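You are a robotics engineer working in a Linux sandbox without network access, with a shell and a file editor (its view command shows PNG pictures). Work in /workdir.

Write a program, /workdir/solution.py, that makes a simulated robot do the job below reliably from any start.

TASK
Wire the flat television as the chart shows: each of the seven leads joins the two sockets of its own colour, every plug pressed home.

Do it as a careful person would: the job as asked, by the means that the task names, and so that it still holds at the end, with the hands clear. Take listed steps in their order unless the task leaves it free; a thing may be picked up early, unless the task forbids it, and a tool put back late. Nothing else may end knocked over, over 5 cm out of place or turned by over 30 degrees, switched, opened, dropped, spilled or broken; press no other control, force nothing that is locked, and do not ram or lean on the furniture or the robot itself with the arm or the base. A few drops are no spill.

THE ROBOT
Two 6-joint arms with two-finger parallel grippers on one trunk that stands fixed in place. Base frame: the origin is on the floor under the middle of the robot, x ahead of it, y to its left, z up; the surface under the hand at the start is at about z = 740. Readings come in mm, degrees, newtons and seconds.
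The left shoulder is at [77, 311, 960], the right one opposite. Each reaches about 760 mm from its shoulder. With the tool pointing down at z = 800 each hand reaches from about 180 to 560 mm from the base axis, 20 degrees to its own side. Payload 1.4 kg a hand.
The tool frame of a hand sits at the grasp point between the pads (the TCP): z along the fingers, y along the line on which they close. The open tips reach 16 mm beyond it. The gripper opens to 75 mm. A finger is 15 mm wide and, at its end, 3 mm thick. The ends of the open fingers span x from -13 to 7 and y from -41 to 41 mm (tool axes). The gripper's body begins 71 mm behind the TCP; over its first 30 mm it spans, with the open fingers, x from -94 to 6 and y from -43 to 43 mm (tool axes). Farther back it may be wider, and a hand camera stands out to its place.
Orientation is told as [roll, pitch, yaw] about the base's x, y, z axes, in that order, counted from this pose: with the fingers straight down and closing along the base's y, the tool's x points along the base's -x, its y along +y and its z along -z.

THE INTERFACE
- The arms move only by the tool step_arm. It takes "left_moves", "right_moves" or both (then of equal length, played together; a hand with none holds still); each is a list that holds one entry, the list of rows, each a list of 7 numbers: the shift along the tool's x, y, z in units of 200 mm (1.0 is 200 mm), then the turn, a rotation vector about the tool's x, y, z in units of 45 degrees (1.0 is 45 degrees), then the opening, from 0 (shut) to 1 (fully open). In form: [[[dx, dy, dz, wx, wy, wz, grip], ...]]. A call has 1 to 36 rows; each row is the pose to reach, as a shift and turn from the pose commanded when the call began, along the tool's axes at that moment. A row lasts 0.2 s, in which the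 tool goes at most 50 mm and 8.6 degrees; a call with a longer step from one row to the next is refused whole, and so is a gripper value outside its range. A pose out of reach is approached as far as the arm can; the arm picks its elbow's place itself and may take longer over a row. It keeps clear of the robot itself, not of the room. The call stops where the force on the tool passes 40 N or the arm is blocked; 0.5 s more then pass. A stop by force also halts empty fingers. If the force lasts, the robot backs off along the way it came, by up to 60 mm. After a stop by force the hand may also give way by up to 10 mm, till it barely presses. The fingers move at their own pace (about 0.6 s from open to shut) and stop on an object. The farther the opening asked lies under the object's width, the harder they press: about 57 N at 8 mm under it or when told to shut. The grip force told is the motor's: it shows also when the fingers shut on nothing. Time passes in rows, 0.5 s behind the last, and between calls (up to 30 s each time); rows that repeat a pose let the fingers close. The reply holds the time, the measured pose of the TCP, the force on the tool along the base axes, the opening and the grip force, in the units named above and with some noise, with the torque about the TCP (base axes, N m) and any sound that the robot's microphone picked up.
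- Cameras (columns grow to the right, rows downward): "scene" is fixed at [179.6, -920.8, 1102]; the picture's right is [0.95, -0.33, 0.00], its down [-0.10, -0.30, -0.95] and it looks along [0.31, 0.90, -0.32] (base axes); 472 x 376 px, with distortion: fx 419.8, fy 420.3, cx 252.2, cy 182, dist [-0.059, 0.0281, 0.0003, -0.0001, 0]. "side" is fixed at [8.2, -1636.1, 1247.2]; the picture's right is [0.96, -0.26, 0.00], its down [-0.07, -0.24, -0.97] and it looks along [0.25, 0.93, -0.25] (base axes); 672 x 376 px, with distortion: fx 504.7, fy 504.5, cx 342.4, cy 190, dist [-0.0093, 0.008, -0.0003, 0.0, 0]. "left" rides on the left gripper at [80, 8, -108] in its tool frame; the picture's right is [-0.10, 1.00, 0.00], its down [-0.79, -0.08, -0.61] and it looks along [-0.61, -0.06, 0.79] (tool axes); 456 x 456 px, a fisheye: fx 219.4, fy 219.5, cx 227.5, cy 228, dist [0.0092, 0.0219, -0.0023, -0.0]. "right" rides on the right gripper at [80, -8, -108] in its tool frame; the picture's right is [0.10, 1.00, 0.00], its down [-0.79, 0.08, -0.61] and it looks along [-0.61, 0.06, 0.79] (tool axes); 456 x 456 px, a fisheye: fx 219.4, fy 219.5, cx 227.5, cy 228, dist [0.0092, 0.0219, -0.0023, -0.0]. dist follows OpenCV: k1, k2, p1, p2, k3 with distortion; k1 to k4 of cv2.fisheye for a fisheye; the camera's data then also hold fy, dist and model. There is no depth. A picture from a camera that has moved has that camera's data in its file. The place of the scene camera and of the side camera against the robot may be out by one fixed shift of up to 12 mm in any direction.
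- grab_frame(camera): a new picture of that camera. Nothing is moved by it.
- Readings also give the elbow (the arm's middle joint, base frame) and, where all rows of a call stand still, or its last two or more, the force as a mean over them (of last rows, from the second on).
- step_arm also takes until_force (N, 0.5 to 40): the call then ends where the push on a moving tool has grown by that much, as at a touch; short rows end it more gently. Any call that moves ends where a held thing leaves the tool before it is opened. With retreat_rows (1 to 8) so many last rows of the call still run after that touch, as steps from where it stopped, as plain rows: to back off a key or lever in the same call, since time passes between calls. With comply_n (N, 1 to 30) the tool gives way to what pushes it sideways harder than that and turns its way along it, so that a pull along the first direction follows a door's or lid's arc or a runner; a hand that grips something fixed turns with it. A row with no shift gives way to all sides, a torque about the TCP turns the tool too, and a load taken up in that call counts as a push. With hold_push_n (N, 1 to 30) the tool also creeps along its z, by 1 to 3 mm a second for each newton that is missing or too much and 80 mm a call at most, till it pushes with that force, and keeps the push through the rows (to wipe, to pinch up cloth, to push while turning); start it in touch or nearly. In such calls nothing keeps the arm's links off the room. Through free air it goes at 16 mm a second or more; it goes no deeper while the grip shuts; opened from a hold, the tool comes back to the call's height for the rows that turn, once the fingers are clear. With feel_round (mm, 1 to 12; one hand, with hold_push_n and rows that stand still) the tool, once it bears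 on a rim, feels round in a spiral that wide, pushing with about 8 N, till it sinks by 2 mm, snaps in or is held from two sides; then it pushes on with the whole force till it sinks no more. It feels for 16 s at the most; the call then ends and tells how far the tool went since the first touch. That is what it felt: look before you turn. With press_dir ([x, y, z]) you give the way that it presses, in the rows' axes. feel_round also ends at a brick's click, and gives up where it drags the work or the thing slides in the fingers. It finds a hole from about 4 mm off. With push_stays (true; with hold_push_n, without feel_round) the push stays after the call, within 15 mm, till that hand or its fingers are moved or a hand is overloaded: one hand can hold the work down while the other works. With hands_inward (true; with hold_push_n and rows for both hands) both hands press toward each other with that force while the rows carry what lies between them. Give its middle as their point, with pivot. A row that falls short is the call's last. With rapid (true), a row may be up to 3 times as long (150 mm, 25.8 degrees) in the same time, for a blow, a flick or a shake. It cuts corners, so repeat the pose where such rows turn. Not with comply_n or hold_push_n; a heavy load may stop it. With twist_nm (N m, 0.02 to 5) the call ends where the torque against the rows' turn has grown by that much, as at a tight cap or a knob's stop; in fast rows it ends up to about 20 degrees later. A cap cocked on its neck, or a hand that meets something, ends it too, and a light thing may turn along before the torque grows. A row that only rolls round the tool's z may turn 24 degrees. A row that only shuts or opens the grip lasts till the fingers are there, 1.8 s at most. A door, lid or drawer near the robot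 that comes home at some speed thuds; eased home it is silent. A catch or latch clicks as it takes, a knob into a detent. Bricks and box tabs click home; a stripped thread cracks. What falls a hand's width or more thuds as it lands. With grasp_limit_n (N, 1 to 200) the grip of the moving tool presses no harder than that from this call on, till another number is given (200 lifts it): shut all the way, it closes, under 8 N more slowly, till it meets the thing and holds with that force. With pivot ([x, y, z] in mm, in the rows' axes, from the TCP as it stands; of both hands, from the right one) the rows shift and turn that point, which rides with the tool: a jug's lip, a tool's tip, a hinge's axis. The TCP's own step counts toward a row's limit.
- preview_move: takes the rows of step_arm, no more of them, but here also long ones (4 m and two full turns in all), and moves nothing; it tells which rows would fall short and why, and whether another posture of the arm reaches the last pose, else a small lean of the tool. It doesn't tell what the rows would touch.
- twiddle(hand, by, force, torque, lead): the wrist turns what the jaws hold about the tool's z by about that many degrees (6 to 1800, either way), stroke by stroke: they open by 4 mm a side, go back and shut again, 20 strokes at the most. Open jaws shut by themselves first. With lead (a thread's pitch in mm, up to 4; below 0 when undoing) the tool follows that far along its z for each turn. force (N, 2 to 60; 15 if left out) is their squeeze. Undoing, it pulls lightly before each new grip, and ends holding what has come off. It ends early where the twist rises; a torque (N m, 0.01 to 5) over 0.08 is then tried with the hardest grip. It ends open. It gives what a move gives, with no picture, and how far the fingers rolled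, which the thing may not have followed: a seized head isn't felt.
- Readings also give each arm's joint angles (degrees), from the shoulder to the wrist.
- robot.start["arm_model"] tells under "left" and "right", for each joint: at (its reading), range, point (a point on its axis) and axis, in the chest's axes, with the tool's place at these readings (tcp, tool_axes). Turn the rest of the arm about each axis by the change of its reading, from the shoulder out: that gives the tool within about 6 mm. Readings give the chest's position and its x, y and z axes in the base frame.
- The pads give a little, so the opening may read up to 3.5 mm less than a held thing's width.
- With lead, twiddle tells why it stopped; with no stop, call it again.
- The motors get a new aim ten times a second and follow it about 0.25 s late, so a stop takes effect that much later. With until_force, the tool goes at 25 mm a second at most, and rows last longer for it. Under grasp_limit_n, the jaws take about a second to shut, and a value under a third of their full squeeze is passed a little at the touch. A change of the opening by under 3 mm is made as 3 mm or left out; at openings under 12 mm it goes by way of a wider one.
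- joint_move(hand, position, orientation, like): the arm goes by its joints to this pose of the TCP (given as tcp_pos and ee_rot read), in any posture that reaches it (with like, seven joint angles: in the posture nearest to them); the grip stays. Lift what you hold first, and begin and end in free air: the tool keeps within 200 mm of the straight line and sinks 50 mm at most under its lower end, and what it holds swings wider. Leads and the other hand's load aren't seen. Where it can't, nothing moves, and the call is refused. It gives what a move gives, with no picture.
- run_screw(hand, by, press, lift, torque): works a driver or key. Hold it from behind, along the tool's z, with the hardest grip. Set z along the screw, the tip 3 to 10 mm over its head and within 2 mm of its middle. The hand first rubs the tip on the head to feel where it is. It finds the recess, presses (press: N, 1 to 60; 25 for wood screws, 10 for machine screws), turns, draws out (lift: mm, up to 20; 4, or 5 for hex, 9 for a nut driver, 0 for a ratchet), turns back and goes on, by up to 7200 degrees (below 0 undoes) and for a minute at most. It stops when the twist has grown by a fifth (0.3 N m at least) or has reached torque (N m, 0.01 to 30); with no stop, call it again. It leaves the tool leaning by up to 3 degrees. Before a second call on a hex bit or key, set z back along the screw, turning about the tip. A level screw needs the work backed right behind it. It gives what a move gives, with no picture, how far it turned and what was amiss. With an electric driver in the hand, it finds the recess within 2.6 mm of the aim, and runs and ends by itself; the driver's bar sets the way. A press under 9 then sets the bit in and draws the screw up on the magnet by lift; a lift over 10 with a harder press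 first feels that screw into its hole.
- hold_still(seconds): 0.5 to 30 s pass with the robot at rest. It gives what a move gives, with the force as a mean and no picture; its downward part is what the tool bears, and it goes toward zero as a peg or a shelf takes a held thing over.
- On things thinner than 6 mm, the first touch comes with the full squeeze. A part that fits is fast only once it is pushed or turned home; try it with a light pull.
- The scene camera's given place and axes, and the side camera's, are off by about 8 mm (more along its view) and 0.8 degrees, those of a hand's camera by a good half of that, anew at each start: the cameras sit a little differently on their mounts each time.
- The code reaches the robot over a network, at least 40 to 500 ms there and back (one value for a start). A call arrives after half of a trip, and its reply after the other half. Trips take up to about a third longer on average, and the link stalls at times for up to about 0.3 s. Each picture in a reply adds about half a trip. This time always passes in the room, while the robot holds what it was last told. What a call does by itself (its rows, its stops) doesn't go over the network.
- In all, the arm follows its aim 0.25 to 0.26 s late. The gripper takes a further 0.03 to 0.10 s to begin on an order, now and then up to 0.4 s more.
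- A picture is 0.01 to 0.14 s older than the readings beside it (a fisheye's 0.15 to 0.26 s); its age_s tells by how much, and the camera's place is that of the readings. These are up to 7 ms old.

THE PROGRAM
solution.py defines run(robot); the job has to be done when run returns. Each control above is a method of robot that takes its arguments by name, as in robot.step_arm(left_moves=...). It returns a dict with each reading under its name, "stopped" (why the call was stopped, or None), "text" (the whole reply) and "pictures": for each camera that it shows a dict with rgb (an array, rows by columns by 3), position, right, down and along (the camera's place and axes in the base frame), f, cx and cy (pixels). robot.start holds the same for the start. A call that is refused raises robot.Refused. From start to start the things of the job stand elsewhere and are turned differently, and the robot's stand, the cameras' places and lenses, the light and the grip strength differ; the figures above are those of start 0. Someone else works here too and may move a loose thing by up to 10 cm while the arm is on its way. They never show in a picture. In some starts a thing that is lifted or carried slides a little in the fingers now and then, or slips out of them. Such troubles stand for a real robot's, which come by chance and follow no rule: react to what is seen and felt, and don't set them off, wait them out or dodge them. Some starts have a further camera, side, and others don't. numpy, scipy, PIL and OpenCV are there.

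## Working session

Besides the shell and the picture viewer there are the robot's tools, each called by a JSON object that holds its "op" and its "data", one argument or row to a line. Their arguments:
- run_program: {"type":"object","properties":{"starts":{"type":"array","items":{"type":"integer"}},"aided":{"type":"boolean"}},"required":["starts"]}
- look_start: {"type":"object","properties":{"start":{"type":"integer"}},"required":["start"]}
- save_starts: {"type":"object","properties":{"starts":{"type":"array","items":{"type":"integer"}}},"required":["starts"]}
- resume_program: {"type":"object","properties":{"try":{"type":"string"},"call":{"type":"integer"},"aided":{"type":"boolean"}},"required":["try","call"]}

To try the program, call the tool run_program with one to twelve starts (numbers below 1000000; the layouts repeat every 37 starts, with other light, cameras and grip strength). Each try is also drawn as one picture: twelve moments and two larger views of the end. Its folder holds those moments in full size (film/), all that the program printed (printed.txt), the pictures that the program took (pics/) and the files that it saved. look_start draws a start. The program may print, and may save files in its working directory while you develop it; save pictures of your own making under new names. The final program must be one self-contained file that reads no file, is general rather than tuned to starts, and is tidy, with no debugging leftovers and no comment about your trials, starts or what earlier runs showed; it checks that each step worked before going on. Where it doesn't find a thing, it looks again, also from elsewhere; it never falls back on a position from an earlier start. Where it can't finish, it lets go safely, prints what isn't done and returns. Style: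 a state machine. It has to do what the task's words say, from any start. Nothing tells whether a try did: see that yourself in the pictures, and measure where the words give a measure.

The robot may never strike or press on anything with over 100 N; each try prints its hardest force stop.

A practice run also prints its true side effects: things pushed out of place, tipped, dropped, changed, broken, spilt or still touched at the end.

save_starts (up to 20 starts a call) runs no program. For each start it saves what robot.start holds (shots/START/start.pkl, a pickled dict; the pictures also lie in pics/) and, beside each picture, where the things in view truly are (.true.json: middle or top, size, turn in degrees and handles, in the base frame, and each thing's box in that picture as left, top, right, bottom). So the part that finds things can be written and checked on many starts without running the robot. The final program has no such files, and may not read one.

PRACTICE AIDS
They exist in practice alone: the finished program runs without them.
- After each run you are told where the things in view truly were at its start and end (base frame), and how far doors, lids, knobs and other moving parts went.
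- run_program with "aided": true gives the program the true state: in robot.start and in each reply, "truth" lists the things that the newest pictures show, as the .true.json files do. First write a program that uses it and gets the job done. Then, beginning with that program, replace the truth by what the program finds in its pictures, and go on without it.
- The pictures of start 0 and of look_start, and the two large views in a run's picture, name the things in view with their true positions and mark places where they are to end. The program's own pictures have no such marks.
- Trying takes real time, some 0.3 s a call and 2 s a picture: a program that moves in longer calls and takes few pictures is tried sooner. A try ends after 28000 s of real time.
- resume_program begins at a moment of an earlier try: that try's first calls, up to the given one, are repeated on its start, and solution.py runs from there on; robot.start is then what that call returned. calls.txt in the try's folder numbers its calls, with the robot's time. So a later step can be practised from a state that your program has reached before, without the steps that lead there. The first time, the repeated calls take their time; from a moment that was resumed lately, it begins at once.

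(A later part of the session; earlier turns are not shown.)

```bash
cd /workdir; cat src/d_move.py src/e_cell.py
```

```text
# ---------------------------------------------------------------- moving

FRICTION = np.array([0.4, 1.1, 0.8, 0.8, 0.8, 0.6])
PLAY = np.array([0.6, 0.8, 0.8, 1.5, 1.3, 2.0])
SAG = np.array([0, -0.5, -0.3, 0.2, 0, 0])
FULL_OPEN = 75.0
PARK = {hand: shift(300, 430 * SIDE[hand], 1020) @ DOWN for hand in HANDS}


class Setback(Exception):
    """A step did not work out; the state machine looks again and decides anew."""


def read_pose(reading, hand):
    rot = Rotation.from_euler("xyz", reading[hand + "_ee_rot"], degrees=True).as_matrix()
    return frame(rot, reading[hand + "_tcp_pos"]) @ DOWN


def picture_pose(picture):
    u, _, v = np.linalg.svd(np.array([picture["right"], picture["down"], picture["along"]], float).T)
    return frame(u @ v, picture["position"])


def table_colour(view):
    """The colour that a neutral grey as bright as the table has in this picture."""
    pixels = view.rgb[view.free[..., 0] > 0]
    red, blue = (pixels[:, i] / (pixels[:, 1] + 1) for i in (0, 2))
    pixels = pixels[(red > 0.8) & (red < 1.15) & (blue > 0.78) & (blue < 1.12)]
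    return np.median(pixels[pixels[:, 1] >= np.percentile(pixels[:, 1], 60)], 0) / TABLE_TINT


class Arms:
    """Both arms, commanded in joint angles, and their cameras."""

    def __init__(self, robot):
        self.robot, self.reading, self.heard = robot, robot.start, Counter()
        self.offset = {hand: np.zeros(6) for hand in HANDS}
        self.aim = {hand: self.joints(hand) for hand in HANDS}
        self.opening = {hand: FULL_OPEN for hand in HANDS}
        self.sag = {hand: SAG.copy() for hand in HANDS}
        self.mount = {hand: inv(read_pose(robot.start, hand)) @ picture_pose(robot.start["pictures"][hand])
                      for hand in HANDS}
        self.balance = {hand: np.ones(3) for hand in HANDS}

    def joints(self, hand):
        return inverse(hand, read_pose(self.reading, hand))[0] + self.offset[hand]

    def tool(self, hand):
        return forward(hand, self.joints(hand))

    def gap(self, hand):
        return self.reading[hand + "_finger_gap"]

    def correct(self, offsets):
        """From now on, count each arm's joint angles with these offsets to its readings."""
        for hand in HANDS:
            self.aim[hand] = self.aim[hand] + offsets[hand] - self.offset[hand]
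        self.offset = offsets

    def look(self, hand):
        self.picture = self.robot.grab_frame(camera=hand)["pictures"][hand]
        return View(self.picture, self.tool(hand), self.mount[hand], self.gap(hand), self.balance[hand])

    def calibrate(self, hand):
        """Find a camera's colour cast and its place on the hand; it has to look at the table."""
        self.balance[hand] = np.ones(3)
        self.balance[hand] = table_colour(self.look(hand))
        view = View(self.picture, self.tool(hand), self.mount[hand], self.gap(hand), self.balance[hand])
        mount, found = calibrate_mount(view, self.mount[hand])
        if found > 0.6:
            self.mount[hand] = mount
        return found > 0.6

    def home(self, hand):
        """Go to the parking pose by an absolute command, which later steps count from."""
        self.reading = self.robot.joint_move(hand=hand, position=place(PARK[hand]).tolist(), orientation=[0, 0, 0])
        self.aim[hand] = inverse(hand, PARK[hand])[0] + self.offset[hand]

    def play(self, rows, firm=False):
        """Send rows of joint aims, equally many for each hand named; a firm move may end in a stop by force."""
        for first in range(0, len(next(iter(rows.values()))), 36):
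            moves, last = {}, {}
            for hand, aims in rows.items():
                aims = np.clip(aims[first:first + 36] - self.offset[hand], JOINT_LOW + 0.5, JOINT_HIGH - 0.5)
                steps = inv(forward(hand, self.aim[hand] - self.offset[hand])) @ forward(hand, aims)
                moves[hand + "_moves"] = [[[*map(float, untwist(step) / ([200] * 3 + [45] * 3)),
                                            self.opening[hand] / FULL_OPEN] for step in steps]]
                last[hand] = aims[-1] + self.offset[hand]
            self.reading = self.robot.step_arm(**moves)
            text, stopped = self.reading["text"], self.reading["stopped"]
            self.heard.update(sound for line in text.split("\n") if "heard" in line for sound in ("snap", "pop") if sound in line)
            for hand in rows:
                self.aim[hand] = self.joints(hand) if stopped or f"{hand} hand out of reach" in text else last[hand]
            if stopped and firm and "left the tool" not in stopped and "other arm" not in stopped:
                return
            if stopped:
                raise Setback(f"a move was stopped ({stopped})")

    def sweep(self, stations, step=36.0, hold=1, firm=False):
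        """Pass through joint angles, in step for the hands named, in rows that the robot accepts."""
        rows = {hand: [self.aim[hand]] for hand in stations}
        for goals in zip(*stations.values()):
            goals, count = {hand: goal + self.sag[hand] for hand, goal in zip(stations, goals)}, 1
            for hand, goal in goals.items():
                poses = forward(hand, np.linspace(rows[hand][-1], goal, 5))
                hops = np.array([untwist(hop) for hop in inv(poses[:-1]) @ poses[1:]])
                count = max(count, np.ceil(4 * max(norm(hops[:, :3]).max() / step, norm(hops[:, 3:]).max() / 7.6)))
            for hand, goal in goals.items():
                rows[hand] += list(np.linspace(rows[hand][-1], goal, int(count) + 1)[1:])
        self.play({hand: aims[1:] + aims[-1:] * hold for hand, aims in rows.items()}, firm)

    def glide(self, hand, *poses, step=25.0):
        self.sweep({hand: list(inverse(hand, np.array(poses))[0])}, step)

    def run_up(self, hand, pose, start):
        """The joint steps from a pose back to a start, each long enough to take up the joint's play."""
        away = inverse(hand, start)[0] - inverse(hand, pose)[0]
        return np.where(away < 0, -1, 1) * np.maximum(np.abs(away), PLAY)

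    def close_in(self, hand, pose, away):
        """Reach a pose closely: back off, then creep up, so that friction acts the same way each time."""
        goal, drag = inverse(hand, pose)[0], -np.sign(away) * FRICTION
        creep = [goal + drag + away * share for share in (0.85, 0.6, 0.38, 0.2, 0.08, 0)]
        self.sweep({hand: [goal + away - drag] * 2 + creep}, 20, hold=2)
        self.sag[hand] = np.clip(self.sag[hand] + 0.6 * (goal - self.joints(hand)), SAG - 2.5 * PLAY, SAG + 2.5 * PLAY)

    def push(self, hand, *stages):
        """Lead the soft joints beyond poses, so that the hand presses; a stage is (pose, point, force, rows)."""
        aims = [self.aim[hand] - self.sag[hand]]
        for pose, point, force, rows in stages:
            q = inverse(hand, pose)[0]
            aims += list(np.linspace(aims[-1], q + pressing(hand, q, point, force), rows + 1)[1:])
        self.sweep({hand: aims[1:]}, hold=2, firm=True)

    def grip(self, hand, opening):
        self.opening[hand] = opening
        self.play({hand: [self.aim[hand]] * 6})


# ---------------------------------------------------------------- both arms and the lead between them

class Cell:
    """The arms in the room, what they hold of the lead at hand, and the moves that have to respect both."""

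    def __init__(self, robot):
        self.arms, self.room = Arms(robot), Room()
        self.colour, self.holds = None, {}

    def posture(self, hand):
        return Posture(hand, self.arms.joints(hand), self.arms.opening[hand])

    def anchors(self):
        """The backs of this lead's seated plugs."""
        return [place(self.room.socket(*key)) + (SEAT_HEIGHT + PLUG_BACK) * Z
                for key in self.room.seated if key[0] == self.colour]

    def load_cost(self, postures):
        """The cost of pulling the held lead taut, or of dragging its plugs over things."""
        ends, length, cost = self.anchors(), LEAD_LENGTH.get(self.colour, 0) - 7 - 2 * PLUG_BACK, 0
        for hand, hold in self.holds.items():
            ends.append(hold.outlet(postures[hand].tool)[0])
            length -= max(hold.stub - PLUG_BACK, 0)
            near = place(hold.near(postures[hand].tool))
            cost = cost + 2 * lack(self.room.clearance(near) - PLUG_TIP, 25)
            cost = cost + lack(postures[OTHER[hand]].distance(near[..., None, :], 12), 15)
        if self.holds and len(ends) > 1:
            return cost + 3 * lack(length - norm(ends[0] - ends[1]), 25)
        for hand, hold in self.holds.items():
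            far = place(hold.far(postures[hand].tool, self.colour))
            cost = cost + lack(self.room.clearance(far) - PLUG_TIP, 70)
            cost = cost + 0.5 * lack(postures[OTHER[hand]].distance(far[..., None, :] + np.outer((0, 35, 70), Z), 12), 15)
        return cost

    def travel(self, goals, load=True):
        """Bring the hands to their goals by a way that keeps clear of everything; an arm without a goal stays."""
        start = np.concatenate([self.arms.joints(hand) for hand in HANDS])
        end = np.concatenate([inverse(hand, goals[hand])[0] if hand in goals else self.arms.joints(hand) for hand in HANDS])
        free = np.repeat([hand in goals for hand in HANDS], 6)

        def course(x, count):
            t = np.linspace(0, 1, count + 2)[1:-1, None]
            paced = t + np.tanh(x[:, None, 12:]).repeat(6, -1) * np.sin(np.pi * t) / np.pi
            return start + (end - start) * paced + free * x[:, None, :12] * np.sqrt(np.sin(np.pi * t))

        def cost(x):
            q = course(x, 11)
            postures = {hand: Posture(hand, q[..., 6 * i:6 * i + 6], self.arms.opening[hand]) for i, hand in enumerate(HANDS)}
            total = sum(self.room.strain(postures[hand]) for hand in goals) + postures["left"].crowding(postures["right"])
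            return (total + load * self.load_cost(postures)).mean(-1) + np.square(x[:, :12] / 100).sum(-1)

        x = np.zeros(14)
        if cost(x[None])[0] > 0.03:
            x, _ = optimise(cost, x, np.array([8, 8, 10, 12, 10, 12] * 2 + [0.7, 0.7]), 160)
        count = int(np.clip(np.abs(end - start).max() / 8 + np.abs(x[:12]).max() / 3, 1, 9))
        q = np.vstack([course(x[None], count)[0], end])
        self.arms.sweep({hand: list(q[:, 6 * i:6 * i + 6]) for i, hand in enumerate(HANDS) if hand in goals})

    def viewpoint(self, hand, target, distance, yaw=0.0, pitch=0.0):
        """A pose, near the one asked for, from which the hand's camera has a free view of the target."""
        def poses(x):
            return shift(target) @ attitude(x[:, 0], x[:, 1]) @ shift(-CAMERA - x[:, 2:] * unit(Z - 0.12 * X))

        def cost(x):
            posture = Posture.at(hand, poses(x), self.arms.opening[hand])
            return (self.room.strain(posture, 45) + (OTHER[hand] in self.holds) * posture.crowding(self.posture(OTHER[hand]), 60)
                    + 0.05 * np.square((x - wanted) / spread).sum(-1))

        wanted, spread = np.array([yaw, pitch, distance]), np.array([30, 15, 40.0])
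        return poses(optimise(cost, wanted, spread, 100)[0][None])[0]

    def look_at(self, hand, target, distance, yaw=0.0, pitch=0.0):
        """Take a picture of the target; the other hand makes way unless it holds the lead."""
        idle = {other: PARK[other] for other in HANDS if other not in self.holds}
        self.travel({**idle, hand: self.viewpoint(hand, target, distance, yaw, pitch)})
        return self.arms.look(hand)

    def free_cable(self, hand, tool):
        """Points on the cable from a hand to the lead's other plug, which is seated or hangs."""
        hold, anchors = self.holds[hand], self.anchors()
        start, way = hold.outlet(tool)
        if anchors:
            return cable_curve(start, way, anchors[0], Z, 13)
        return cable_curve(start, 0.45 * way, place(hold.far(tool, self.colour)) + PLUG_BACK * Z, Z, 13)

    def meeting(self, holder, tool, plug, wanted, rolls, near):
        """For each roll about its axis, and a stack of offers of a plug: the other hand's cost and pose for the grip.

        That hand has to keep off the holder, and off the cable, which must not hide a plug that is near the holder.
        """
        taker, offer = OTHER[holder], Posture.at(holder, tool, 2)
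        pose = wanted.centred(plug @ turn(Z, np.array(rolls, float)[:, None]) @ inv(wanted.plug), wanted.target(plug))
        close, apart = (Posture.at(taker, pose @ shift(0, 0, -back), TAKE_GAP) for back in (0, 55))
        cost = sum(self.room.strain(posture) + posture.jostling(offer, TAKE_GAP) for posture in (close, apart))
        if near:
            cable, eye = self.free_cable(holder, tool)[:, 2:], put(pose, [CAMERA - 20 * Z])
            sight = eye + np.linspace(0, 0.8, 5)[:, None] * (place(plug)[:, None] - eye)
            cost += 0.5 * lack(norm(cable[:, :, None] - sight[:, :, None]).min((2, 3)), 30)
            return cost + 0.3 * np.tanh(lack(close.distance(cable[:, 1:], 2), 15)), pose
        start, way = self.holds[holder].outlet(tool)
        cable = cable_curve(start, 0.45 * way, place(plug) - PLUG_BACK * plug[..., :3, 2], -plug[..., :3, 2], 17)
        return cost + 1.5 * lack(box_distance(put(inv(pose), cable), *GRIPPER_BODY).min(-1), 22), pose

    def plan_offer(self, holder, wanted, near, seen):
        """The cost, and poses of the holder, of the plug that it offers, and of the other hand as it grips.

        The cable rolls between the holder's fingers as they turn, which makes the plug's roll a matter of chance.
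        """
        hold, side, now, anchors = self.holds[holder], SIDE[holder], self.arms.tool(holder), self.anchors()
        loose = hold.near if near else lambda tool: hold.far(tool, self.colour)
        drift = np.eye(4) if seen is None else inv(loose(now)) @ seen
        usual = np.r_[anchors[0] + 120 * Z if anchors else (350, 40 * side, 1040), -75 * side, 75 if near else 45, 0]
        spread = np.array([60, 70, 25, 35, 20, 55.0])

        def rate(x):
            tool = shift(x[:, :3]) @ attitude(*x[:, 3:].T)
            plug, offer, cable = loose(tool) @ drift, Posture.at(holder, tool, 2), self.free_cable(holder, tool)
            cost = self.room.strain(offer) + self.room.strain(Posture.at(holder, tool @ shift(0, 0, -45), 20))
            cost += 0.3 * lack(offer.distance(cable[:, 4:], 2), 15) + 0.005 * np.square((x - usual) / spread).sum(-1)
            if anchors:
                cost += 2 * lack(hold.free_length(self.colour) - norm(np.diff(cable, axis=-2)).sum(-1) + 10, 22)
            else:
                cost += lack(self.room.clearance(cable[:, -1]), 125) + 0.25 * lack(1 - hold.outlet(tool)[1][:, 2], 1)
            grips, poses = self.meeting(holder, tool, plug, wanted, range(0, 360, 30), near)
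            turned = np.sqrt(np.square(tool - now)[:, 0 if near else 2:3, :3].sum((1, 2)))
            doubt = 1000 if seen is None else 10 + 35 * turned + (0.4 if anchors else 0.1) * norm(place(tool - now))
            chances = np.exp(-np.square(np.array([[0], [30], [60], [90], [60], [30]]) / doubt) / 2)
            risks = grips.min(0, keepdims=True) if wanted.stub else np.minimum(grips[:6], grips[6:])
            cost += (chances * 1.2 * np.tanh(risks / 1.2)).sum(0) / chances.sum(0) + 0.05 * grips.min(0)
            return cost, tool, plug, poses[grips.argmin(0), np.arange(len(x))]

        starts = [usual] if seen is None else [usual, np.r_[place(now), attitude_angles(now)]]
        x, _ = min((optimise(lambda x: rate(x)[0], start, spread, 200 // len(starts)) for start in starts), key=lambda found: found[1])
        return [part[0] for part in rate(x[None])]

    def plan_grip(self, hand, wanted, plug, near):
        """The cost and pose of the best grip on a plug that is offered; the pads square one that is a little askew."""
        askew = np.arange(0, 180, 10) if wanted.stub else np.linspace(-1, 1, 9) * (10 if wanted.wide else 16)
        costs, poses = self.meeting(OTHER[hand], self.arms.tool(OTHER[hand])[None], plug[None], wanted, np.r_[askew, askew + 180], near)
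        costs = costs[:, 0] + (not wanted.stub) * 0.2 * np.square(np.tile(askew, 2) / askew[-1])
        best = np.argmin(costs + 0.05 * np.square(poses[:, 0] - self.arms.tool(hand))[:, :3, :3].sum((1, 2)))
        return costs[best], poses[best, 0]

    def plan_glance(self, hand, plug, grip):
        """A pose near a grip from which the hand's camera sees the plug from aside, and so its tilt in that grip."""
        roll, aside = (a.ravel() for a in np.meshgrid(np.arange(-70, 71, 10.0), np.arange(-70, 71, 35.0)))
        poses = plug @ turn(Z, roll) @ inv(plug) @ grip @ shift(0, aside, -60)
        posture, holder, eye = Posture.at(hand, poses, TAKE_GAP), self.posture(OTHER[hand]), put(poses, [CAMERA])
        sight = eye + np.linspace(0, 0.8, 7)[:, None] * (place(plug) - eye)
        cost = (self.room.strain(posture) + posture.crowding(holder, 25) + lack(holder.distance(sight, 0), 20)
                + 4 * lack(np.abs(unit(place(plug) - eye[:, 0]) @ grip[:3, 1]), 0.85) + np.square(roll / 200) + np.square(aside / 400))
        return poses[np.argmin(cost)]

    def plan_escort(self, berth, sides):
        """A pose for the helper that leaves the cable slack while the other hand seats its plug."""
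        helper, tv = OTHER[berth.hand], self.room.tv
        hold, side = self.holds[helper], SIDE[helper]
        busy = [berth.postures(tv, lean).q for lean in sides] + [berth.aims(tv, np.outer((12, 30), berth.thrust(tv)[1])).q]
        busy += [berth.aims(tv, berth.cornering(np.sign(lean)), LEAN, lean).q for lean in sides]
        busy = Posture(berth.hand, np.vstack(busy)[:, None], 22)
        back = place(berth.seated(tv)) + PLUG_BACK * Z
        centre = np.r_[back + [0, 70 * side, 100], -75 * side, 55, 0]
        spread = np.array([60, 60, 30, 30, 20, 40.0])

        def cost(x):
            tool = shift(x[:, :3]) @ attitude(*x[:, 3:].T)
            posture, cable = Posture.at(helper, tool, 2), cable_curve(*hold.outlet(tool), back, Z)
            spare = hold.free_length(self.colour) - norm(np.diff(cable, axis=-2)).sum(-1)
            return (self.room.strain(posture) + posture.crowding(busy, 50).max(0) + 2 * lack(spare + 5, 20)
                    + lack(self.room.clearance(place(hold.near(tool))), 60)
                    + 0.01 * np.square((x - centre) / spread).sum(-1))

        x, _ = optimise(cost, centre, spread)
        return shift(x[:3]) @ attitude(*x[3:])
```

```bash
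cd /workdir; cat dev/x2.py; cut -c1-200 dev/hook.py | head -90; cat lg.sh; cat sm.py | head -60; python sm.py 025
```

```text
_po = plan_order
def plan_order(room, nearer):
    k = int(abs(room.tv[0, 3]) / 9) + int(abs(room.tv[1, 3]) / 9); names = list(SOCKETS); pick = {names[(k + 2 * i) % 7] for i in range(3)}
    p = _po(room, nearer); log(p, J[0].arms.offset); return [c for c in p if c in pick]
def run(robot):
    CAP[0] = 300
    devrun(robot, lambda j: j.run())


# ---- development hooks
import pickle, time, traceback
np.set_printoptions(precision=1, suppress=True, linewidth=200)
LOGF = open('log.txt', 'w'); LOOKS = []; J = [None]; NCALL = [0]; CAP = [99999]; WALL = Counter()
def log(*a):
    t = J[0].arms.reading['time_s'] if J[0] else 0
    print(f'{t:6.1f} #{NCALL[0]}', *a, file=LOGF, flush=True)
class Proxy:
    def __init__(s, r): s.r = r; s.start = r.start; s.Refused = r.Refused; s.truth = r.start.get('truth')
    def __getattr__(s, n):
        def f(**k):
            if NCALL[0] >= CAP[0]: raise KeyError('cap')
            t0 = time.time(); rep = getattr(s.r, n)(**k); NCALL[0] += 1; WALL[n] += time.time() - t0; WALL['n' + n] += 1
            if rep.get('truth'): s.truth = rep['truth']
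            odd = [l for l in rep['text'].split('\n') if l and not l.startswith(('time_s', 'left_', 'right_', 'chest', 'stops so far', 'left joints allow', 'right joints allow', 'head pan'))]
            if odd and n != 'grab_frame': log('   TEXT', n, odd)
            return rep
        return f
_look = Arms.look
def look(s, h):
    v = _look(s, h); p = dict(s.picture); p['rgb'] = None
    v.rec = dict(n=NCALL[0], h=h, pic=p, tool=v.tool, mount=s.mount[h], gap=v.gap, bal=s.balance[h], fits=[], truth=s.robot.truth, state=STATE[0], colour=J[0].colour, tv=J[0].room.tv)
    LOOKS.append(v.rec); return v
Arms.look = look
_fp = find_plug
def find_plug(view, colour, prior, spread):
    pose, f = _fp(view, colour, prior, spread); view.rec['fits'].append(('plug', colour, prior, np.array(spread), pose, f))
    T = [np.array(t['centre']) for t in view.rec['truth'] or [] if t['name'] == colour + ' plug']
    c = put(pose, [(0, 0, 3.5)])[0]
    log('   plug', view.rec['h'][0], f'{f:.2f}', 'in tool', place(inv(view.tool) @ pose), round(Hold(inv(view.tool) @ pose).tilt), round(roll_between(turn(Y, Hold(inv(view.tool) @ pose).tilt), inv(vie
    return pose, f
_fl = find_lead
def find_lead(view, colour, *a, **k):
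    p, sc = _fl(view, colour, *a, **k); view.rec['fits'].append(('lead', colour, p, sc))
    if sc > .3: log('   lead', colour, round(sc, 2), p[0], p[-1])
    return p, sc
_ft = find_tv
def find_tv(view, *a):
    p, f = _ft(view, *a); view.rec['fits'].append(('tv', p, f)); log('   tv', round(f, 2), untwist(p)); return p, f
_op = optimise
def optimise(cost, centre, *a):
    t = time.process_time(); x, c = _op(cost, centre, *a)
    if c > .3: log('   opt', len(x), round(c, 2), x if len(x) < 7 else '', round(time.process_time() - t, 1))
    return x, c
STATE = ['']
def wrap(cls, name, after=None, state=False):
    f = getattr(cls, name)
    def g(s, *a, **k):
        if state: STATE[0] = name; log(name.upper(), s.colour, s.berth.name if s.berth and name != 'recover' else '', {h: (round(v.stub), round(v.tilt)) for h, v in s.holds.items()})
        try: r = f(s, *a, **k)
        except Setback as e:
            if state: log('SETBACK', e)
            raise
        if after: after(s, r, *a)
        return r
    g.__name__ = name; setattr(cls, name, g)
for n in ('survey', 'fetch', 'hand_over', 'take_hanging', 'take_stub', 'seat', 'release', 'unplug', 'lay_down', 'recover', 'finish', 'inspect'):
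    if hasattr(Job, n): wrap(Job, n, state=True)
def true_plug(j, near):
    T = [t for t in j.arms.robot.truth or [] if t['name'] == j.colour + ' plug']
    return min(T, key=lambda t: norm(np.array(t['centre']) - near)) if T else None
def _sight(s, r):
    b = s.berth
    LOOKS[-1]['fits'].append(('tv', s.seen_tv, 1)); LOOKS[-1]['berth'] = (b.hand, b.colour, b.index, b.yaw, b.hold.tilt)
    pl = s.arms.tool(b.hand) @ s.holds[b.hand].plug
    p = inv(b.mouth(s.seen_tv)) @ pl @ inv(inv(b.mouth(s.seen_tv)) @ frame(b.seated(s.seen_tv)[:3, :3]))
    t = true_plug(s, place(pl))
    log('  tip', r[0], 'h %.1f' % r[1], 'rot', untwist(p)[3:], *(('true', b.mouth(s.seen_tv)[:3, :3].T @ (t['centre'] + 13.5 * pl[:3, 2] - place(b.mouth(s.seen_tv))), t['yaw'], t['tilt']) if t else ()
wrap(Job, 'sight', _sight)
wrap(Job, 'press', lambda s, r: log(' PRESS', r))
wrap(Job, 'enter', lambda s, r, aim, leans: log(' ENTER', aim, leans, r))
wrap(Arms, 'grip', lambda s, r, h, o: log('  grip', h, o, 'gap', s.gap(h), 'z', place(s.tool(h))))
wrap(Arms, 'push', lambda s, r, h, *st: log('  push', st[-1][2], 'F', np.array(s.reading[h + '_force'])))
wrap(Job, 'plan_grip', lambda s, r, h, w, p, n: log('  gripcost %.2f' % r[0], 'jostle %.2f' % Posture.at(h, r[1], TAKE_GAP).jostling(s.posture(OTHER[h]), TAKE_GAP), np.round(attitude_angles(r[1]))) if
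wrap(Job, 'plan_offer', lambda s, r, *a: log('  offer %.2f' % r[0], place(r[1]).round(), np.round(attitude_angles(r[1]))))
def _spot(s, r, h, *a):
    LOOKS[-1]['fits'].append(('plug', s.colour, r[0], np.ones(6), r[0], 1)); t = true_plug(s, place(r[0]))
    if a[1] is not None: log('   fused tilt', round(Hold(inv(s.arms.tool(h)) @ r[0]).tilt), 'vert', round(np.degrees(np.arccos(abs(r[0][2, 2])))), t['tilt'] if t else '')
wrap(Job, 'spot', _spot)
_play = Arms.play
def play(s, rows, *a):
    try: _play(s, rows, *a)
    finally:
        if 'other arm' in s.reading['text']:
            P = {h: Posture(h, np.array(rows[h]) if h in rows else s.aim[h][None], 20) for h in HANDS}
            log('   ARMS dist', P['left'].distance(P['right'].balls, RADII).round())
Arms.play = play
def devrun(robot, main):
#!/bin/bash
# lg.sh run_start from to
f=runs/${1/_/_start}/log.txt
python3 - "$f" ${2:-33} ${3:-99999} ${W:-170} <<'PY'
import sys,re
f,a,b,w=sys.argv[1],*map(int,sys.argv[2:])
for l in open(f):
    m=re.match(r'\s*[\d.]+ #(\d+) (.*)',l)
    if not m or not a<=int(m[1])<=b: continue
    s=m[2]
    s=re.sub(r"'stops so far[^']*'(, )?",'',s)
    if re.search(r'TEXT \w+ \[\]',s): continue
    s=re.sub(r' +',' ',s).replace('[ ','[').replace(' ]',']').replace(' in tool','').replace('; the commanded pose is now the measured one','')
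    print(('#'+m[1]+' '+s.strip())[:w])
PY
import sys,re,glob,collections
short={'FETCH':'F','HAND_OVER':'HO','TAKE_HANGING':'TH','TAKE_STUB':'TS','SEAT':'S','UNPLUG':'U','LAY_DOWN':'LAY','INSPECT':'I','FINISH':'END','SURVEY':'SV'}
why={'not well between':'pinch','no longer there':'gone','was not found':'nolead','lies out of reach':'far','not where it should':'noplug','cannot meet':'meet','plug is out of reach':'reach','gives way':'gives','did not close':'close','made out':'tv','has shifted':'shift','does not go in':'noin','come out':'noout','left the tool':'DROP','blocked':'BLOCK','force':'FORCE'}
tot=collections.Counter()
for d in sorted(glob.glob(f'runs/{sys.argv[1]}_start*'),key=lambda s:int(s.split('start')[1])):
    out=[];col=None;st=None
    try: lines=open(d+'/log.txt').read().split('\n')
    except: continue
    for l in lines:
        w=l.split()
        if len(w)<3: continue
        if w[2] in short:
            if w[3]!=col: col=w[3]; out.append(f'[{col}]')
            st=short[w[2]]; out.append(st+w[1]); tot[st]+=1
        elif w[2]=='SETBACK':
            k=next((v for k,v in why.items() if k in l),l[20:60]); out[-1]+='!'+k; tot[st+'!'+k]+=1
        elif w[2]=='ENTER': out[-1]+='+' if w[-1]=='True' else '-'; tot['enter'+w[-1]]+=1
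        elif w[2]=='PRESS': out[-1]+='P' if w[-1]=='True' else 'p'; tot['press'+w[-1]]+=1
        elif 'heard: pop' in l or 'heard: thud' in l: out[-1]+='(pop)' if 'pop' in l else '(thud)'
        elif w[2]=='WALL' and len(sys.argv)>2: out.append(l[12:])
        elif w[2]=='Traceback' and 'cap' not in ''.join(lines[-6:]): out.append('CRASH')
    print(d.split('start')[1]+':',' '.join(out))
print(dict(sorted(tot.items())))
0: [None] SV#0 [orange] F#32 HO#43 TH#62 S#82-!noin S#152+P TS#167!meet TS#199!meet TS#227!meet TS#255!meet U#285(pop) HO#297
1: [None] SV#0 [green] F#32!pinch F#44 TH#55 S#75+P TS#91 S#111+P [blue] F#124 TH#135 S#150+P TS#167!meet U#197(pop) HO#209 S#245+P TS#261!noplug TS#279
3: [None] SV#0 [green] F#32 TH#43 S#58+P TS#73 S#111+P [red] F#130 TH#141 S#156+P TS#167 S#198+P [brown] F#209 TS#220 HO#250!gives HO#270!noplug HO#274!noplug HO#278 S#299
4: [None] SV#0 [white] F#32 TH#43 S#60+P TS#73!gives TS#93 S#118+P [yellow] F#129 TH#140 S#153(pop)!tv I#155 S#155!tv S#157!tv HO#161 TH#181 S#196!tv S#198!tv TH#204 S#219!tv S#221!tv TH#225 S#238!tv S#240!tv HO#244 TH#267 S#285!tv S#287!tv TH#291
8: [None] SV#0 [blue] F#32 HO#43 TH#60!close TH#82 S#99-+P TS#134!meet TS#162!meet TS#190!meet TS#218!meet U#248(pop) HO#260 S#278
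10: [None] SV#0 [blue] F#32 TH#43 S#58+P TS#69 S#87+P [yellow] F#100 TH#111 S#126+P TS#140 S#165+P [orange] F#176 HO#187 TH#204 S#223+p--+p-!shift S#287!shift TH#291
11: [None] SV#0 [white] F#32 TH#43 S#62+p+p+p-+p-!noin S#141+p+p+p-+p-!noin HO#222 TH#245 S#260+P TS#273
13: [None] SV#0 [yellow] F#32 TH#43 S#59+P TS#73 S#100+P [white] F#111 TH#122 S#137+P TS#150!close TS#170 S#195+P [red] F#204 TH#215 S#228+P TS#239!meet TS#264!meet TS#283!noplug TS#290
{'F': 17, 'F!pinch': 1, 'HO': 13, 'HO!gives': 1, 'HO!noplug': 2, 'I': 1, 'S': 40, 'S!noin': 3, 'S!shift': 2, 'S!tv': 11, 'SV': 8, 'TH': 23, 'TH!close': 1, 'TS': 27, 'TS!close': 1, 'TS!gives': 1, 'TS!meet': 11, 'TS!noplug': 2, 'U': 3, 'enterFalse': 9, 'enterTrue': 32, 'pressFalse': 10, 'pressTrue': 22}
```

```bash
cd /workdir; W=150 ./lg.sh 025_0 167 200; echo; W=150 ./lg.sh 025_1 167 197; cat dev/lv.py | head -50
```

```text
#167 TAKE_STUB orange ('left', ('orange', 0), -90, False) {'right': (57, 90)}
#167 opt 6 0.74 [495.5 16.8 904.5 98. 81. 9.1] 0.7
#167 offer 0.74 [495. 17. 904.] [98. 81. 9.]
#170 plug r 0.83 [52.6 16. 13.7] 78 25 d [18. 0.7 -5.4 -21.5 16.8 -63.8] err [-8.9 6.5 2.3]
#170 gripcost 4.45 jostle 4.34 [-56. 29. -35.]
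#170 opt 6 1.38 [488.2 34.6 882.3 90. 69.5 34.3] 0.4
#170 opt 6 1.29 [490. 59.3 895.6 92.6 84.9 27.9] 0.4
#170 offer 1.29 [490. 59. 896.] [93. 85. 28.]
#173 plug r 0.89 [54.4 10.5 12.5] 78 25 d [15.8 0.3 -3.5 -21.2 14.2 -63.6] err [-9. 6.2 2.]
#173 gripcost 4.73 jostle 4.65 [-77. 20. -53.]
#173 opt 6 1.41 [522.6 18.2 921.8 92. 73.2 25.] 0.3
#173 opt 6 1.31 [486.9 50.1 897.3 86.9 85.9 28.] 0.3
#173 offer 1.31 [487. 50. 897.] [87. 86. 28.]
#176 plug r 0.91 [54.6 10.1 12.1] 79 24 d [15.7 0.1 -3.7 -21.1 14.4 -64.1] err [-8.4 5. 2.8]
#176 gripcost 4.35 jostle 4.11 [-94. 26. -59.]
#176 opt 6 1.39 [492.1 35.3 901.1 88.4 65.2 23.4] 0.4
#176 opt 6 1.32 [485.5 52.1 892. 96.5 85.1 33.5] 0.4
#176 offer 1.32 [486. 52. 892.] [96. 85. 34.]
#179 plug r 0.84 [54.9 8.1 12.7] 80 25 d [14.4 0.7 -3.5 -19. 13.5 -63.2] err [-9.5 6.1 2.1]
#179 gripcost 2.67 jostle 2.59 [-78. 20. -57.]
#179 opt 6 1.25 [517.5 23.3 917.1 91. 84.4 22.1] 0.4
#179 opt 6 1.22 [485.7 44.3 897.5 90.5 84.4 23.7] 0.4
#179 offer 1.22 [486. 44. 897.] [91. 84. 24.]
#182 plug r 0.82 [54.5 10.1 12.4] 80 24 d [15. 0.3 -3.5 -19.8 14.1 -64.6] err [-9.4 5.5 3.3]
#182 gripcost 3.60 jostle 3.36 [-83. 28. -52.]
#182 opt 6 1.29 [500.8 25.3 897.6 83.6 84.7 23.4] 0.4
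#182 opt 6 1.27 [485.4 37.1 894.9 88.3 84.8 27.4] 0.4
#182 offer 1.27 [485. 37. 895.] [88. 85. 27.]
#185 plug r 0.84 [54.8 8.7 11.9] 80 23 d [14.1 -0.1 -3.2 -19.7 13.1 -66.1] err [-8.1 6.2 2.2]
#185 gripcost 3.86 jostle 3.78 [-70. 19. -46.]
#185 opt 6 1.38 [514.7 8. 916.3 93.9 65.6 21.1] 0.4
#185 opt 6 1.31 [482.9 19.7 890.8 88. 83.1 29.5] 0.4
#185 offer 1.31 [483. 20. 891.] [88. 83. 30.]
#188 plug r 0.83 [55.2 8. 12.2] 85 21 d [13.7 -0.2 -2.9 -14.6 15.3 -67.8] err [-6. 4.3 2.2]
#188 gripcost 0.94 jostle 0.72 [-85. 31. -55.]
#190 plug l 0.77 [-22.8 -75.3 80.9] 51 56 d [6.9 -3.7 5.6 -2.1 -4.4 -0.4] err [-9.4 -3.2 -3.3]
#192 plug l 0.80 [-21.9 -15.1 51.6] 48 76 d [-2. 1.9 -3.8 1.8 -0.8 1.] err [-7.3 -0.9 0.3]
#192 fused tilt 51 vert 41 41
#192 gripcost 11.35 jostle 11.03 [-81. 21. -51.]
#192 opt 6 1.5 [552.1 -14.5 918.4 69.5 69.4 -9.8] 0.4
#192 opt 6 1.48 [503.6 -23.2 893.4 85.9 77.3 -3.9] 0.4
#192 offer 1.48 [504. -23. 893.] [86. 77. -4.]
#195 plug r 0.89 [52.5 17. 12.9] 81 20 d [16.6 -0.5 -3.6 -17.6 16.4 -68.8] err [-9.1 6.7 1.6]
#195 gripcost 5.43 jostle 5.18 [-44. 37. -21.]
#195 opt 6 1.2 [511.9 -21.1 897.4 82.7 82.9 16.2] 0.4
#195 opt 6 1.1 [492.3 51.3 899.9 95.2 85.3 18.8] 0.4
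#195 offer 1.10 [492. 51. 900.] [95. 85. 19.]
#198 plug r 0.80 [54.4 10.6 11.8] 80 22 d [14.4 -0.4 -2.9 -19.2 13. -67.2] err [-9.6 6.9 1.8]
#198 gripcost 3.99 jostle 3.75 [-70. 28. -41.]
#198 SETBACK the hands cannot meet at the plug
#198 RECOVER orange {'right': (56, 90)}
#199 TEXT step_arm ['left hand out of reach, approached as far as the arm can: row 3 (row 3: joint 4 at its end (1 is at the shoulder); short by 12.0 
#199 TAKE_STUB orange ('left', ('orange', 0), -90, False) {'right': (56, 90)}
#199 opt 6 0.61 [487. 23.3 899.2 101.9 76.5 3.2] 0.8
#199 offer 0.61 [487. 23. 899.] [102. 77. 3.]

#167 TAKE_STUB blue ('right', ('blue', 0), 90, False) {'left': (60, 90)}
#167 opt 6 0.74 [396.2 74.5 912. -80.9 86.8 -30.9] 0.8
#167 offer 0.74 [396. 74. 912.] [-81. 87. -31.]
#170 plug l 0.88 [53.6 18.9 8.] 97 37 d [12.7 -3.9 -3.4 0.3 19.9 -45.7] err [7.3 -10.1 0.1]
#170 gripcost 33.24 jostle 33.04 [-9. 45. 11.]
#170 opt 6 0.81 [391.9 112.8 911.6 -80.6 74.6 -72.2] 0.5
#170 opt 6 0.74 [402.4 32.6 894.6 -90.8 81.5 -90.9] 0.5
#170 offer 0.74 [402. 33. 895.] [-91. 82. -91.]
#173 plug l 0.82 [44.9 32.7 8.] 94 31 d [19.6 -5.1 -2.5 -3.8 28.3 -40.] err [6.8 -8.6 -0.]
#173 gripcost 26.10 jostle 18.89 [-47. 18. -22.]
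#173 opt 6 0.8 [429.3 114.6 912.1 -77.8 81.9 -54.6] 0.5
#173 opt 6 0.78 [404.5 123.2 901.1 -71.1 87.1 -65.4] 0.5
#173 offer 0.78 [404. 123. 901.] [-71. 87. -65.]
#176 plug l 0.87 [49.5 28.5 12.1] 86 73 d [16.9 0.3 0.5 -4.7 21.9 -14.1] err [9. -5.4 0.1]
#176 gripcost 40.21 jostle 2.76 [127. 56. 28.]
#176 opt 6 0.87 [401.6 23.1 896.9 -53. 82.6 -24.5] 0.5
#176 opt 6 0.85 [400.8 23. 907.1 -83.9 88.6 -87.9] 0.5
#176 offer 0.85 [401. 23. 907.] [-84. 89. -88.]
#179 plug l 0.23 [6.8 51.8 81.] 75 79 d [52.8 70.1 -27.5 -12.1 -14.8 -15.8] err [43.7 -84.3 -8.8]
#179 plug l 0.89 [35.1 42.3 1.9] 120 0 d [32.2 -9.5 -7.2 -8.8 42.5 -65.4] err [6.6 -7.7 -1.]
#179 gripcost 2.38 jostle 2.18 [13. 30. 23.]
#179 opt 6 0.75 [447.5 44.6 928.9 -76.2 61.1 -75.5] 0.5
#179 opt 6 0.68 [358.8 61.5 914. -84.4 85.1 -106.2] 0.5
#179 offer 0.68 [359. 61. 914.] [-84. 85. -106.]
#182 plug l 0.25 [13.2 52.9 53.4] 81 79 d [50.5 42.2 -18.6 -5.7 6. -12.9] err [27.3 -51.7 -13.7]
#182 plug l 0.83 [29.6 46.3 4.6] 120 3 d [37.9 -7.3 -8.9 -11.6 49.5 -49.9] err [7.8 -5.1 -0.7]
#182 gripcost 5.41 jostle 5.21 [-13. 19. 3.]
#182 opt 6 0.68 [455.5 80.7 928.8 -70.4 59.3 -78.4] 0.5
#182 opt 6 0.63 [403.1 122.5 916.2 -72.9 77.7 -83.8] 0.5
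#182 offer 0.63 [403. 122. 916.] [-73. 78. -84.]
#185 plug l 0.38 [24. 49. 36.9] 83 73 d [43.3 24.6 -11.8 -3.5 38.5 -9.9] err [26.1 -23.4 -7.8]
#185 plug l 0.74 [34.9 46.1 11.8] 111 26 d [36.8 -1.4 -5.2 5.4 39.4 -30.2] err [7. -3.7 -0.3]
#185 gripcost 71.06 jostle 34.02 [-21. 18. 3.]
#185 opt 6 0.7 [406.6 44.5 915.1 -80.6 88.1 -60.3] 0.5
#185 opt 6 0.76 [361.2 39.9 913.5 -87.8 64.6 -111.5] 0.5
#185 offer 0.70 [407. 44. 915.] [-81. 88. -60.]
#188 plug l 0.26 [30. 42.9 34.1] 100 52 d [37.5 22.8 -15. 4.8 19.7 -26.2] err [24.7 -35.6 1.7]
#188 plug l 0.88 [39.5 39.3 4.] 109 12 d [31. -7.5 -7.9 -7. 39.8 -54.8] err [9.9 -7.7 1.1]
#188 gripcost 12.97 jostle 12.78 [2. 46. 16.]
#188 opt 6 0.69 [386.7 132.3 872.8 -68.2 75.2 -99.5] 0.5
#188 opt 6 0.61 [368.8 110.3 915.7 -82.7 76.6 -103.9] 0.5
#188 offer 0.61 [369. 110. 916.] [-83. 77. -104.]
#191 plug l 0.19 [26.5 43.5 37.7] 88 -73 d [36.2 24.7 -10.4 5.9 12.2 14.1] err [16.6 -27.3 -3.5]
#191 plug l 0.81 [31.5 46.5 16.2] 75 66 d [37.3 2.8 -7.2 -7.9 42.7 -15.7] err [9. -6.9 -1.3]
#191 gripcost 15.96 jostle 2.60 [127. 70. 30.]
#191 opt 6 0.74 [415.6 80.3 921.6 -72.1 88.4 -64.1] 0.5
#191 opt 6 0.69 [408.3 21.6 905.2 -76.9 73.3 -75.4] 0.5
#191 offer 0.69 [408. 22. 905.] [-77. 73. -75.]
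#194 plug l 0.18 [22.6 48. 57.4] 82 75 d [42.9 44.8 -12.1 -0.7 -0.8 -15.5] err [28.9 -47.7 -15.8]
#194 plug l 0.90 [37.6 42.2 10.] 91 26 d [33. -4. -6.2 -8.5 39. -39.5] err [4.1 -6.9 -1.1]
#194 gripcost 20.11 jostle 19.91 [-0. 32. 17.]
#194 SETBACK the hands cannot meet at the plug
#194 RECOVER blue {'left': (57, 90)}
#195 grip left 26 gap 25.9 z [411.7 24.3 914.6]
#197 UNPLUG blue ('right', ('blue', 1), 90, False) {}
from u import *
def looks(run):
    d=glob.glob(f'/workdir/runs/{run}')[0]; L=pickle.load(open(d+'/L.pkl','rb'))
    fs=sorted((f for f in glob.glob(d+'/pics/*.png') if '/000_' not in f),key=lambda f:int(os.path.basename(f).split('_')[0]))
    for r,f in zip(L,fs): r['file']=f
    return L
def mkview(r):
    p=dict(r['pic']); p['rgb']=cv2.imdecode(p['rgb'],1) if p['rgb'] is not None else cv2.imread(r['file'])[:,:,::-1]; return View(p,r['tool'],r['mount'],r['gap'],r['bal'])
def show(r,rad=45,sc=4,gain=150,draw=True):
    v=mkview(r); pts=[]; c=None; t=f"#{r['n']} {r['h'][0]} {r['state']}"
    for f in r['fits']:
        if f[0]=='plug':
            _,col,prior,spread,pose,fo=f; P=PLUGS[col].outline(v,pose)[0]; pts.append((v.project(put(pose,P)),(0,0,255) if not pts else (255,0,255))); c=v.project(put(pose,[(0,0,3)]))[0]; t+=f' {fo:.2f}'
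        if f[0]=='tv':
            P=TV_SHARP.outline(v,f[1])[0]; pts.append((v.project(put(f[1],P)),(255,255,0)))
        if f[0]=='lead' and f[2] is not None and f[3]>.4: pts.append((v.project(f[2]),(0,0,255)))
    if c is None or rad>200: c=(228,228); sc=rad*sc/228; rad=228
    return label(crop(v,c,rad,sc,pts if draw else [],gain),t)
if __name__=='__main__':
    ims=[]; rad=float(os.environ.get('R',45)); sc=float(os.environ.get('S',340))/2/rad
    for a in sys.argv[1:]:
        run,ns=a.split(':'); L=looks(run.replace('_','_start'))
        for n in ns.split(','):
            lo,hi=(n.split('-')*2)[:2]
            ims+=[show(r,rad,sc,draw=not os.environ.get('RAW')) for r in L if int(lo)<=r['n']<=int(hi)]
    sheet(ims,int(os.environ.get('N',4)))
```

```bash
cd /workdir/dev; cat feas.py; cat u.py | cut -c1-160 | head -20; grep -n "LEAD_LENGTH =\|^SOCKETS\|PLUG_TIP\b.*=\|SEAT_HEIGHT.*=" -A3 ../src/b_see.py ../src/a_base.py | head -30; cat tp.py | cut -c1-220
```

```text
from u import *
T=pickle.load(open('tvs.pkl','rb'))
r=Room()
print('per colour: same-hand narrow flat / same-hand any / two-hand narrow flat')
for k,(x,y,a) in T.items():
    r.tv=tv_guess(x,y,a); row=[]
    for c in SOCKETS:
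        C={(h,i,yaw,t):Berth(h,c,i,yaw,t).cost(r) for h in HANDS for i in (0,1) for yaw in (-90,0,90) for t in (52,39)}
        def b(h,i,yaws,ts): return min(C[h,i,yaw,t] for yaw in yaws for t in ts)
        n=min(max(b(h,0,(-90,90),(52,)),b(h,1,(-90,90),(52,))) for h in HANDS)
        an=min(max(b(h,0,(-90,0,90),(52,39)),b(h,1,(-90,0,90),(52,39))) for h in HANDS)
        tw=min(max(b(h,0,(-90,90),(52,)),b(OTHER[h],1,(-90,90),(52,))) for h in HANDS)
        row.append(f'{c[:3]} {min(n,9):.1f}/{min(an,9):.1f}/{min(tw,9):.1f}')
    print(k,int(x),int(y),' '.join(row))
import sys,pickle,json,glob,os,time; sys.path.insert(0,'/workdir/dev')
from lib import *
np.set_printoptions(precision=2,suppress=True,linewidth=220)
def tool_of(r,h): return frame(Rotation.from_euler('xyz',r[h+'_ee_rot'],degrees=True).as_matrix(),r[h+'_tcp_pos'])@DOWN
def cam_of(p):
    u,_,v=np.linalg.svd(np.array([p['right'],p['down'],p['along']],float).T); return frame(u@v,p['position'])
def start(s): return pickle.load(open(f'/workdir/shots/{s}/start.pkl','rb'))
def nominal(h):
    s=SIDE[h]; u,_,v=np.linalg.svd(np.array([[-.0975*s,.995,0],[-.787,-.077*s,-.612],[-.609,-.06*s,.791]]).T); return frame(u@v,[80,8*s,-108])
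def crop(v,c,r,sc,pts=(),gain=150):
    M=np.array([[sc,0,-(c[0]-r)*sc],[0,sc,-(c[1]-r)*sc]],float); im=cv2.warpAffine(v.rgb,M,(int(2*r*sc),)*2,flags=cv2.INTER_CUBIC)
    im=np.clip(im*gain,0,255).astype(np.uint8)[:,:,::-1].copy()
    for uv,col in pts:
        for p in np.atleast_2d(uv)@M[:,:2].T+M[:,2]: cv2.circle(im,(int(p[0]*16),int(p[1]*16)),14,col,-1,cv2.LINE_AA,4)
    return im
def label(im,t):
    for i,l in enumerate(str(t).split('\n')):
        cv2.putText(im,l,(3,13+14*i),0,.45,(0,0,0),3); cv2.putText(im,l,(3,13+14*i),0,.45,(255,255,255),1)
    return im
def sheet(ims,n,f='/workdir/v/a.png'):
../src/b_see.py:270:SOCKETS = {"yellow": ((-89.3, -177.6), (29.0, -154.6)), "green": ((-89.1, -21.4), (-31.1, -124.5)),
../src/b_see.py-271-           "white": ((-89.0, 45.9), (-31.0, -47.4)), "blue": ((54.2, -94.6), (113.6, -4.5)),
../src/b_see.py-272-           "red": ((24.2, -44.5), (24.4, 75.9)), "orange": ((69.7, 156.2), (115.7, 60.7)),
../src/b_see.py-273-           "brown": ((-12.6, 151.2), (-88.8, 179.3))}
--
../src/b_see.py:304:PLUG_TIP, PLUG_BACK, SEAT_HEIGHT = 17.0, 10.0, 10.0
../src/b_see.py-305-PLUG_BOXES = (((0, 0, 13.5), (6.1, 12.1, 7.1)), ((0, 0, 0), (12.9, 16, 20)))
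../src/b_see.py-306-PLUG_RODS = ((2.85, -10, -14.4), (1.6, -14.4, -24))
../src/b_see.py-307-PLUGS = {colour: Boxes([(*PLUG_BOXES[0], "none"), (*PLUG_BOXES[1], colour if colour in HUES else "none")], 1.8)
--
../src/b_see.py:501:LEAD_LENGTH = {"brown": 221, "orange": 242, "blue": 243, "white": 245, "green": 243, "red": 256, "yellow": 256}
../src/b_see.py-502-TRACE_STEP = 7.0
../src/b_see.py-503-
../src/b_see.py-504-
from u import *
class FA:
    def __init__(s): s.t={}; s.opening={h:2 for h in HANDS}
    def tool(s,h): return s.t[h]
    def joints(s,h): return inverse(h,s.t[h])[0]
T=pickle.load(open('tvs.pkl','rb'))
c=Cell.__new__(Cell); c.room=Room(); c.arms=FA(); rng=np.random.default_rng(1)
S=float(sys.argv[1])
for k,col in [(0,'orange'),(1,'yellow'),(3,'brown'),(8,'blue'),(8,'orange'),(2,'red'),(18,'green'),(18,'brown'),(11,'white'),(6,'brown')]:
    c.room.tv=tv_guess(*T[k]); c.colour=col; c.room.seated=set()
    _,a,b=wirings(c.room,col)[0]; h=OTHER[a.hand]; c.holds={h:Hold.on_cable(90,S)}; c.arms.t={x:PARK[x] for x in HANDS}
    out=f'{k} {col[:3]} {a.hand[0]} {a.yaw}{"s"*a.steep},{b.yaw}{"s"*b.steep}'
    for near in (False,True):
        if near: c.room.seated={a.key}
        w=b.hold if near else a.hold; t0=time.process_time()
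        cost,tool,plug,pose=c.plan_offer(h,w,near,None); c.arms.t={h:tool,a.hand:pose@shift(0,0,-70)}; dt=time.process_time()-t0
        g=[c.plan_grip(a.hand,w,plug@turn(Z,r),near)[0] for r in range(0,180,20)]
        out+=f' | {cost:.2f} {np.r_[place(tool)[2],attitude_angles(tool)].astype(int)} '+''.join(str(int(min(x*5,9))) for x in g)
        r=20*np.argmax(g); out+=f' re {c.plan_offer(h,w,near,plug@turn(Z,r))[0]:.2f}'
    print(out,f'{dt:.1f}s')
```

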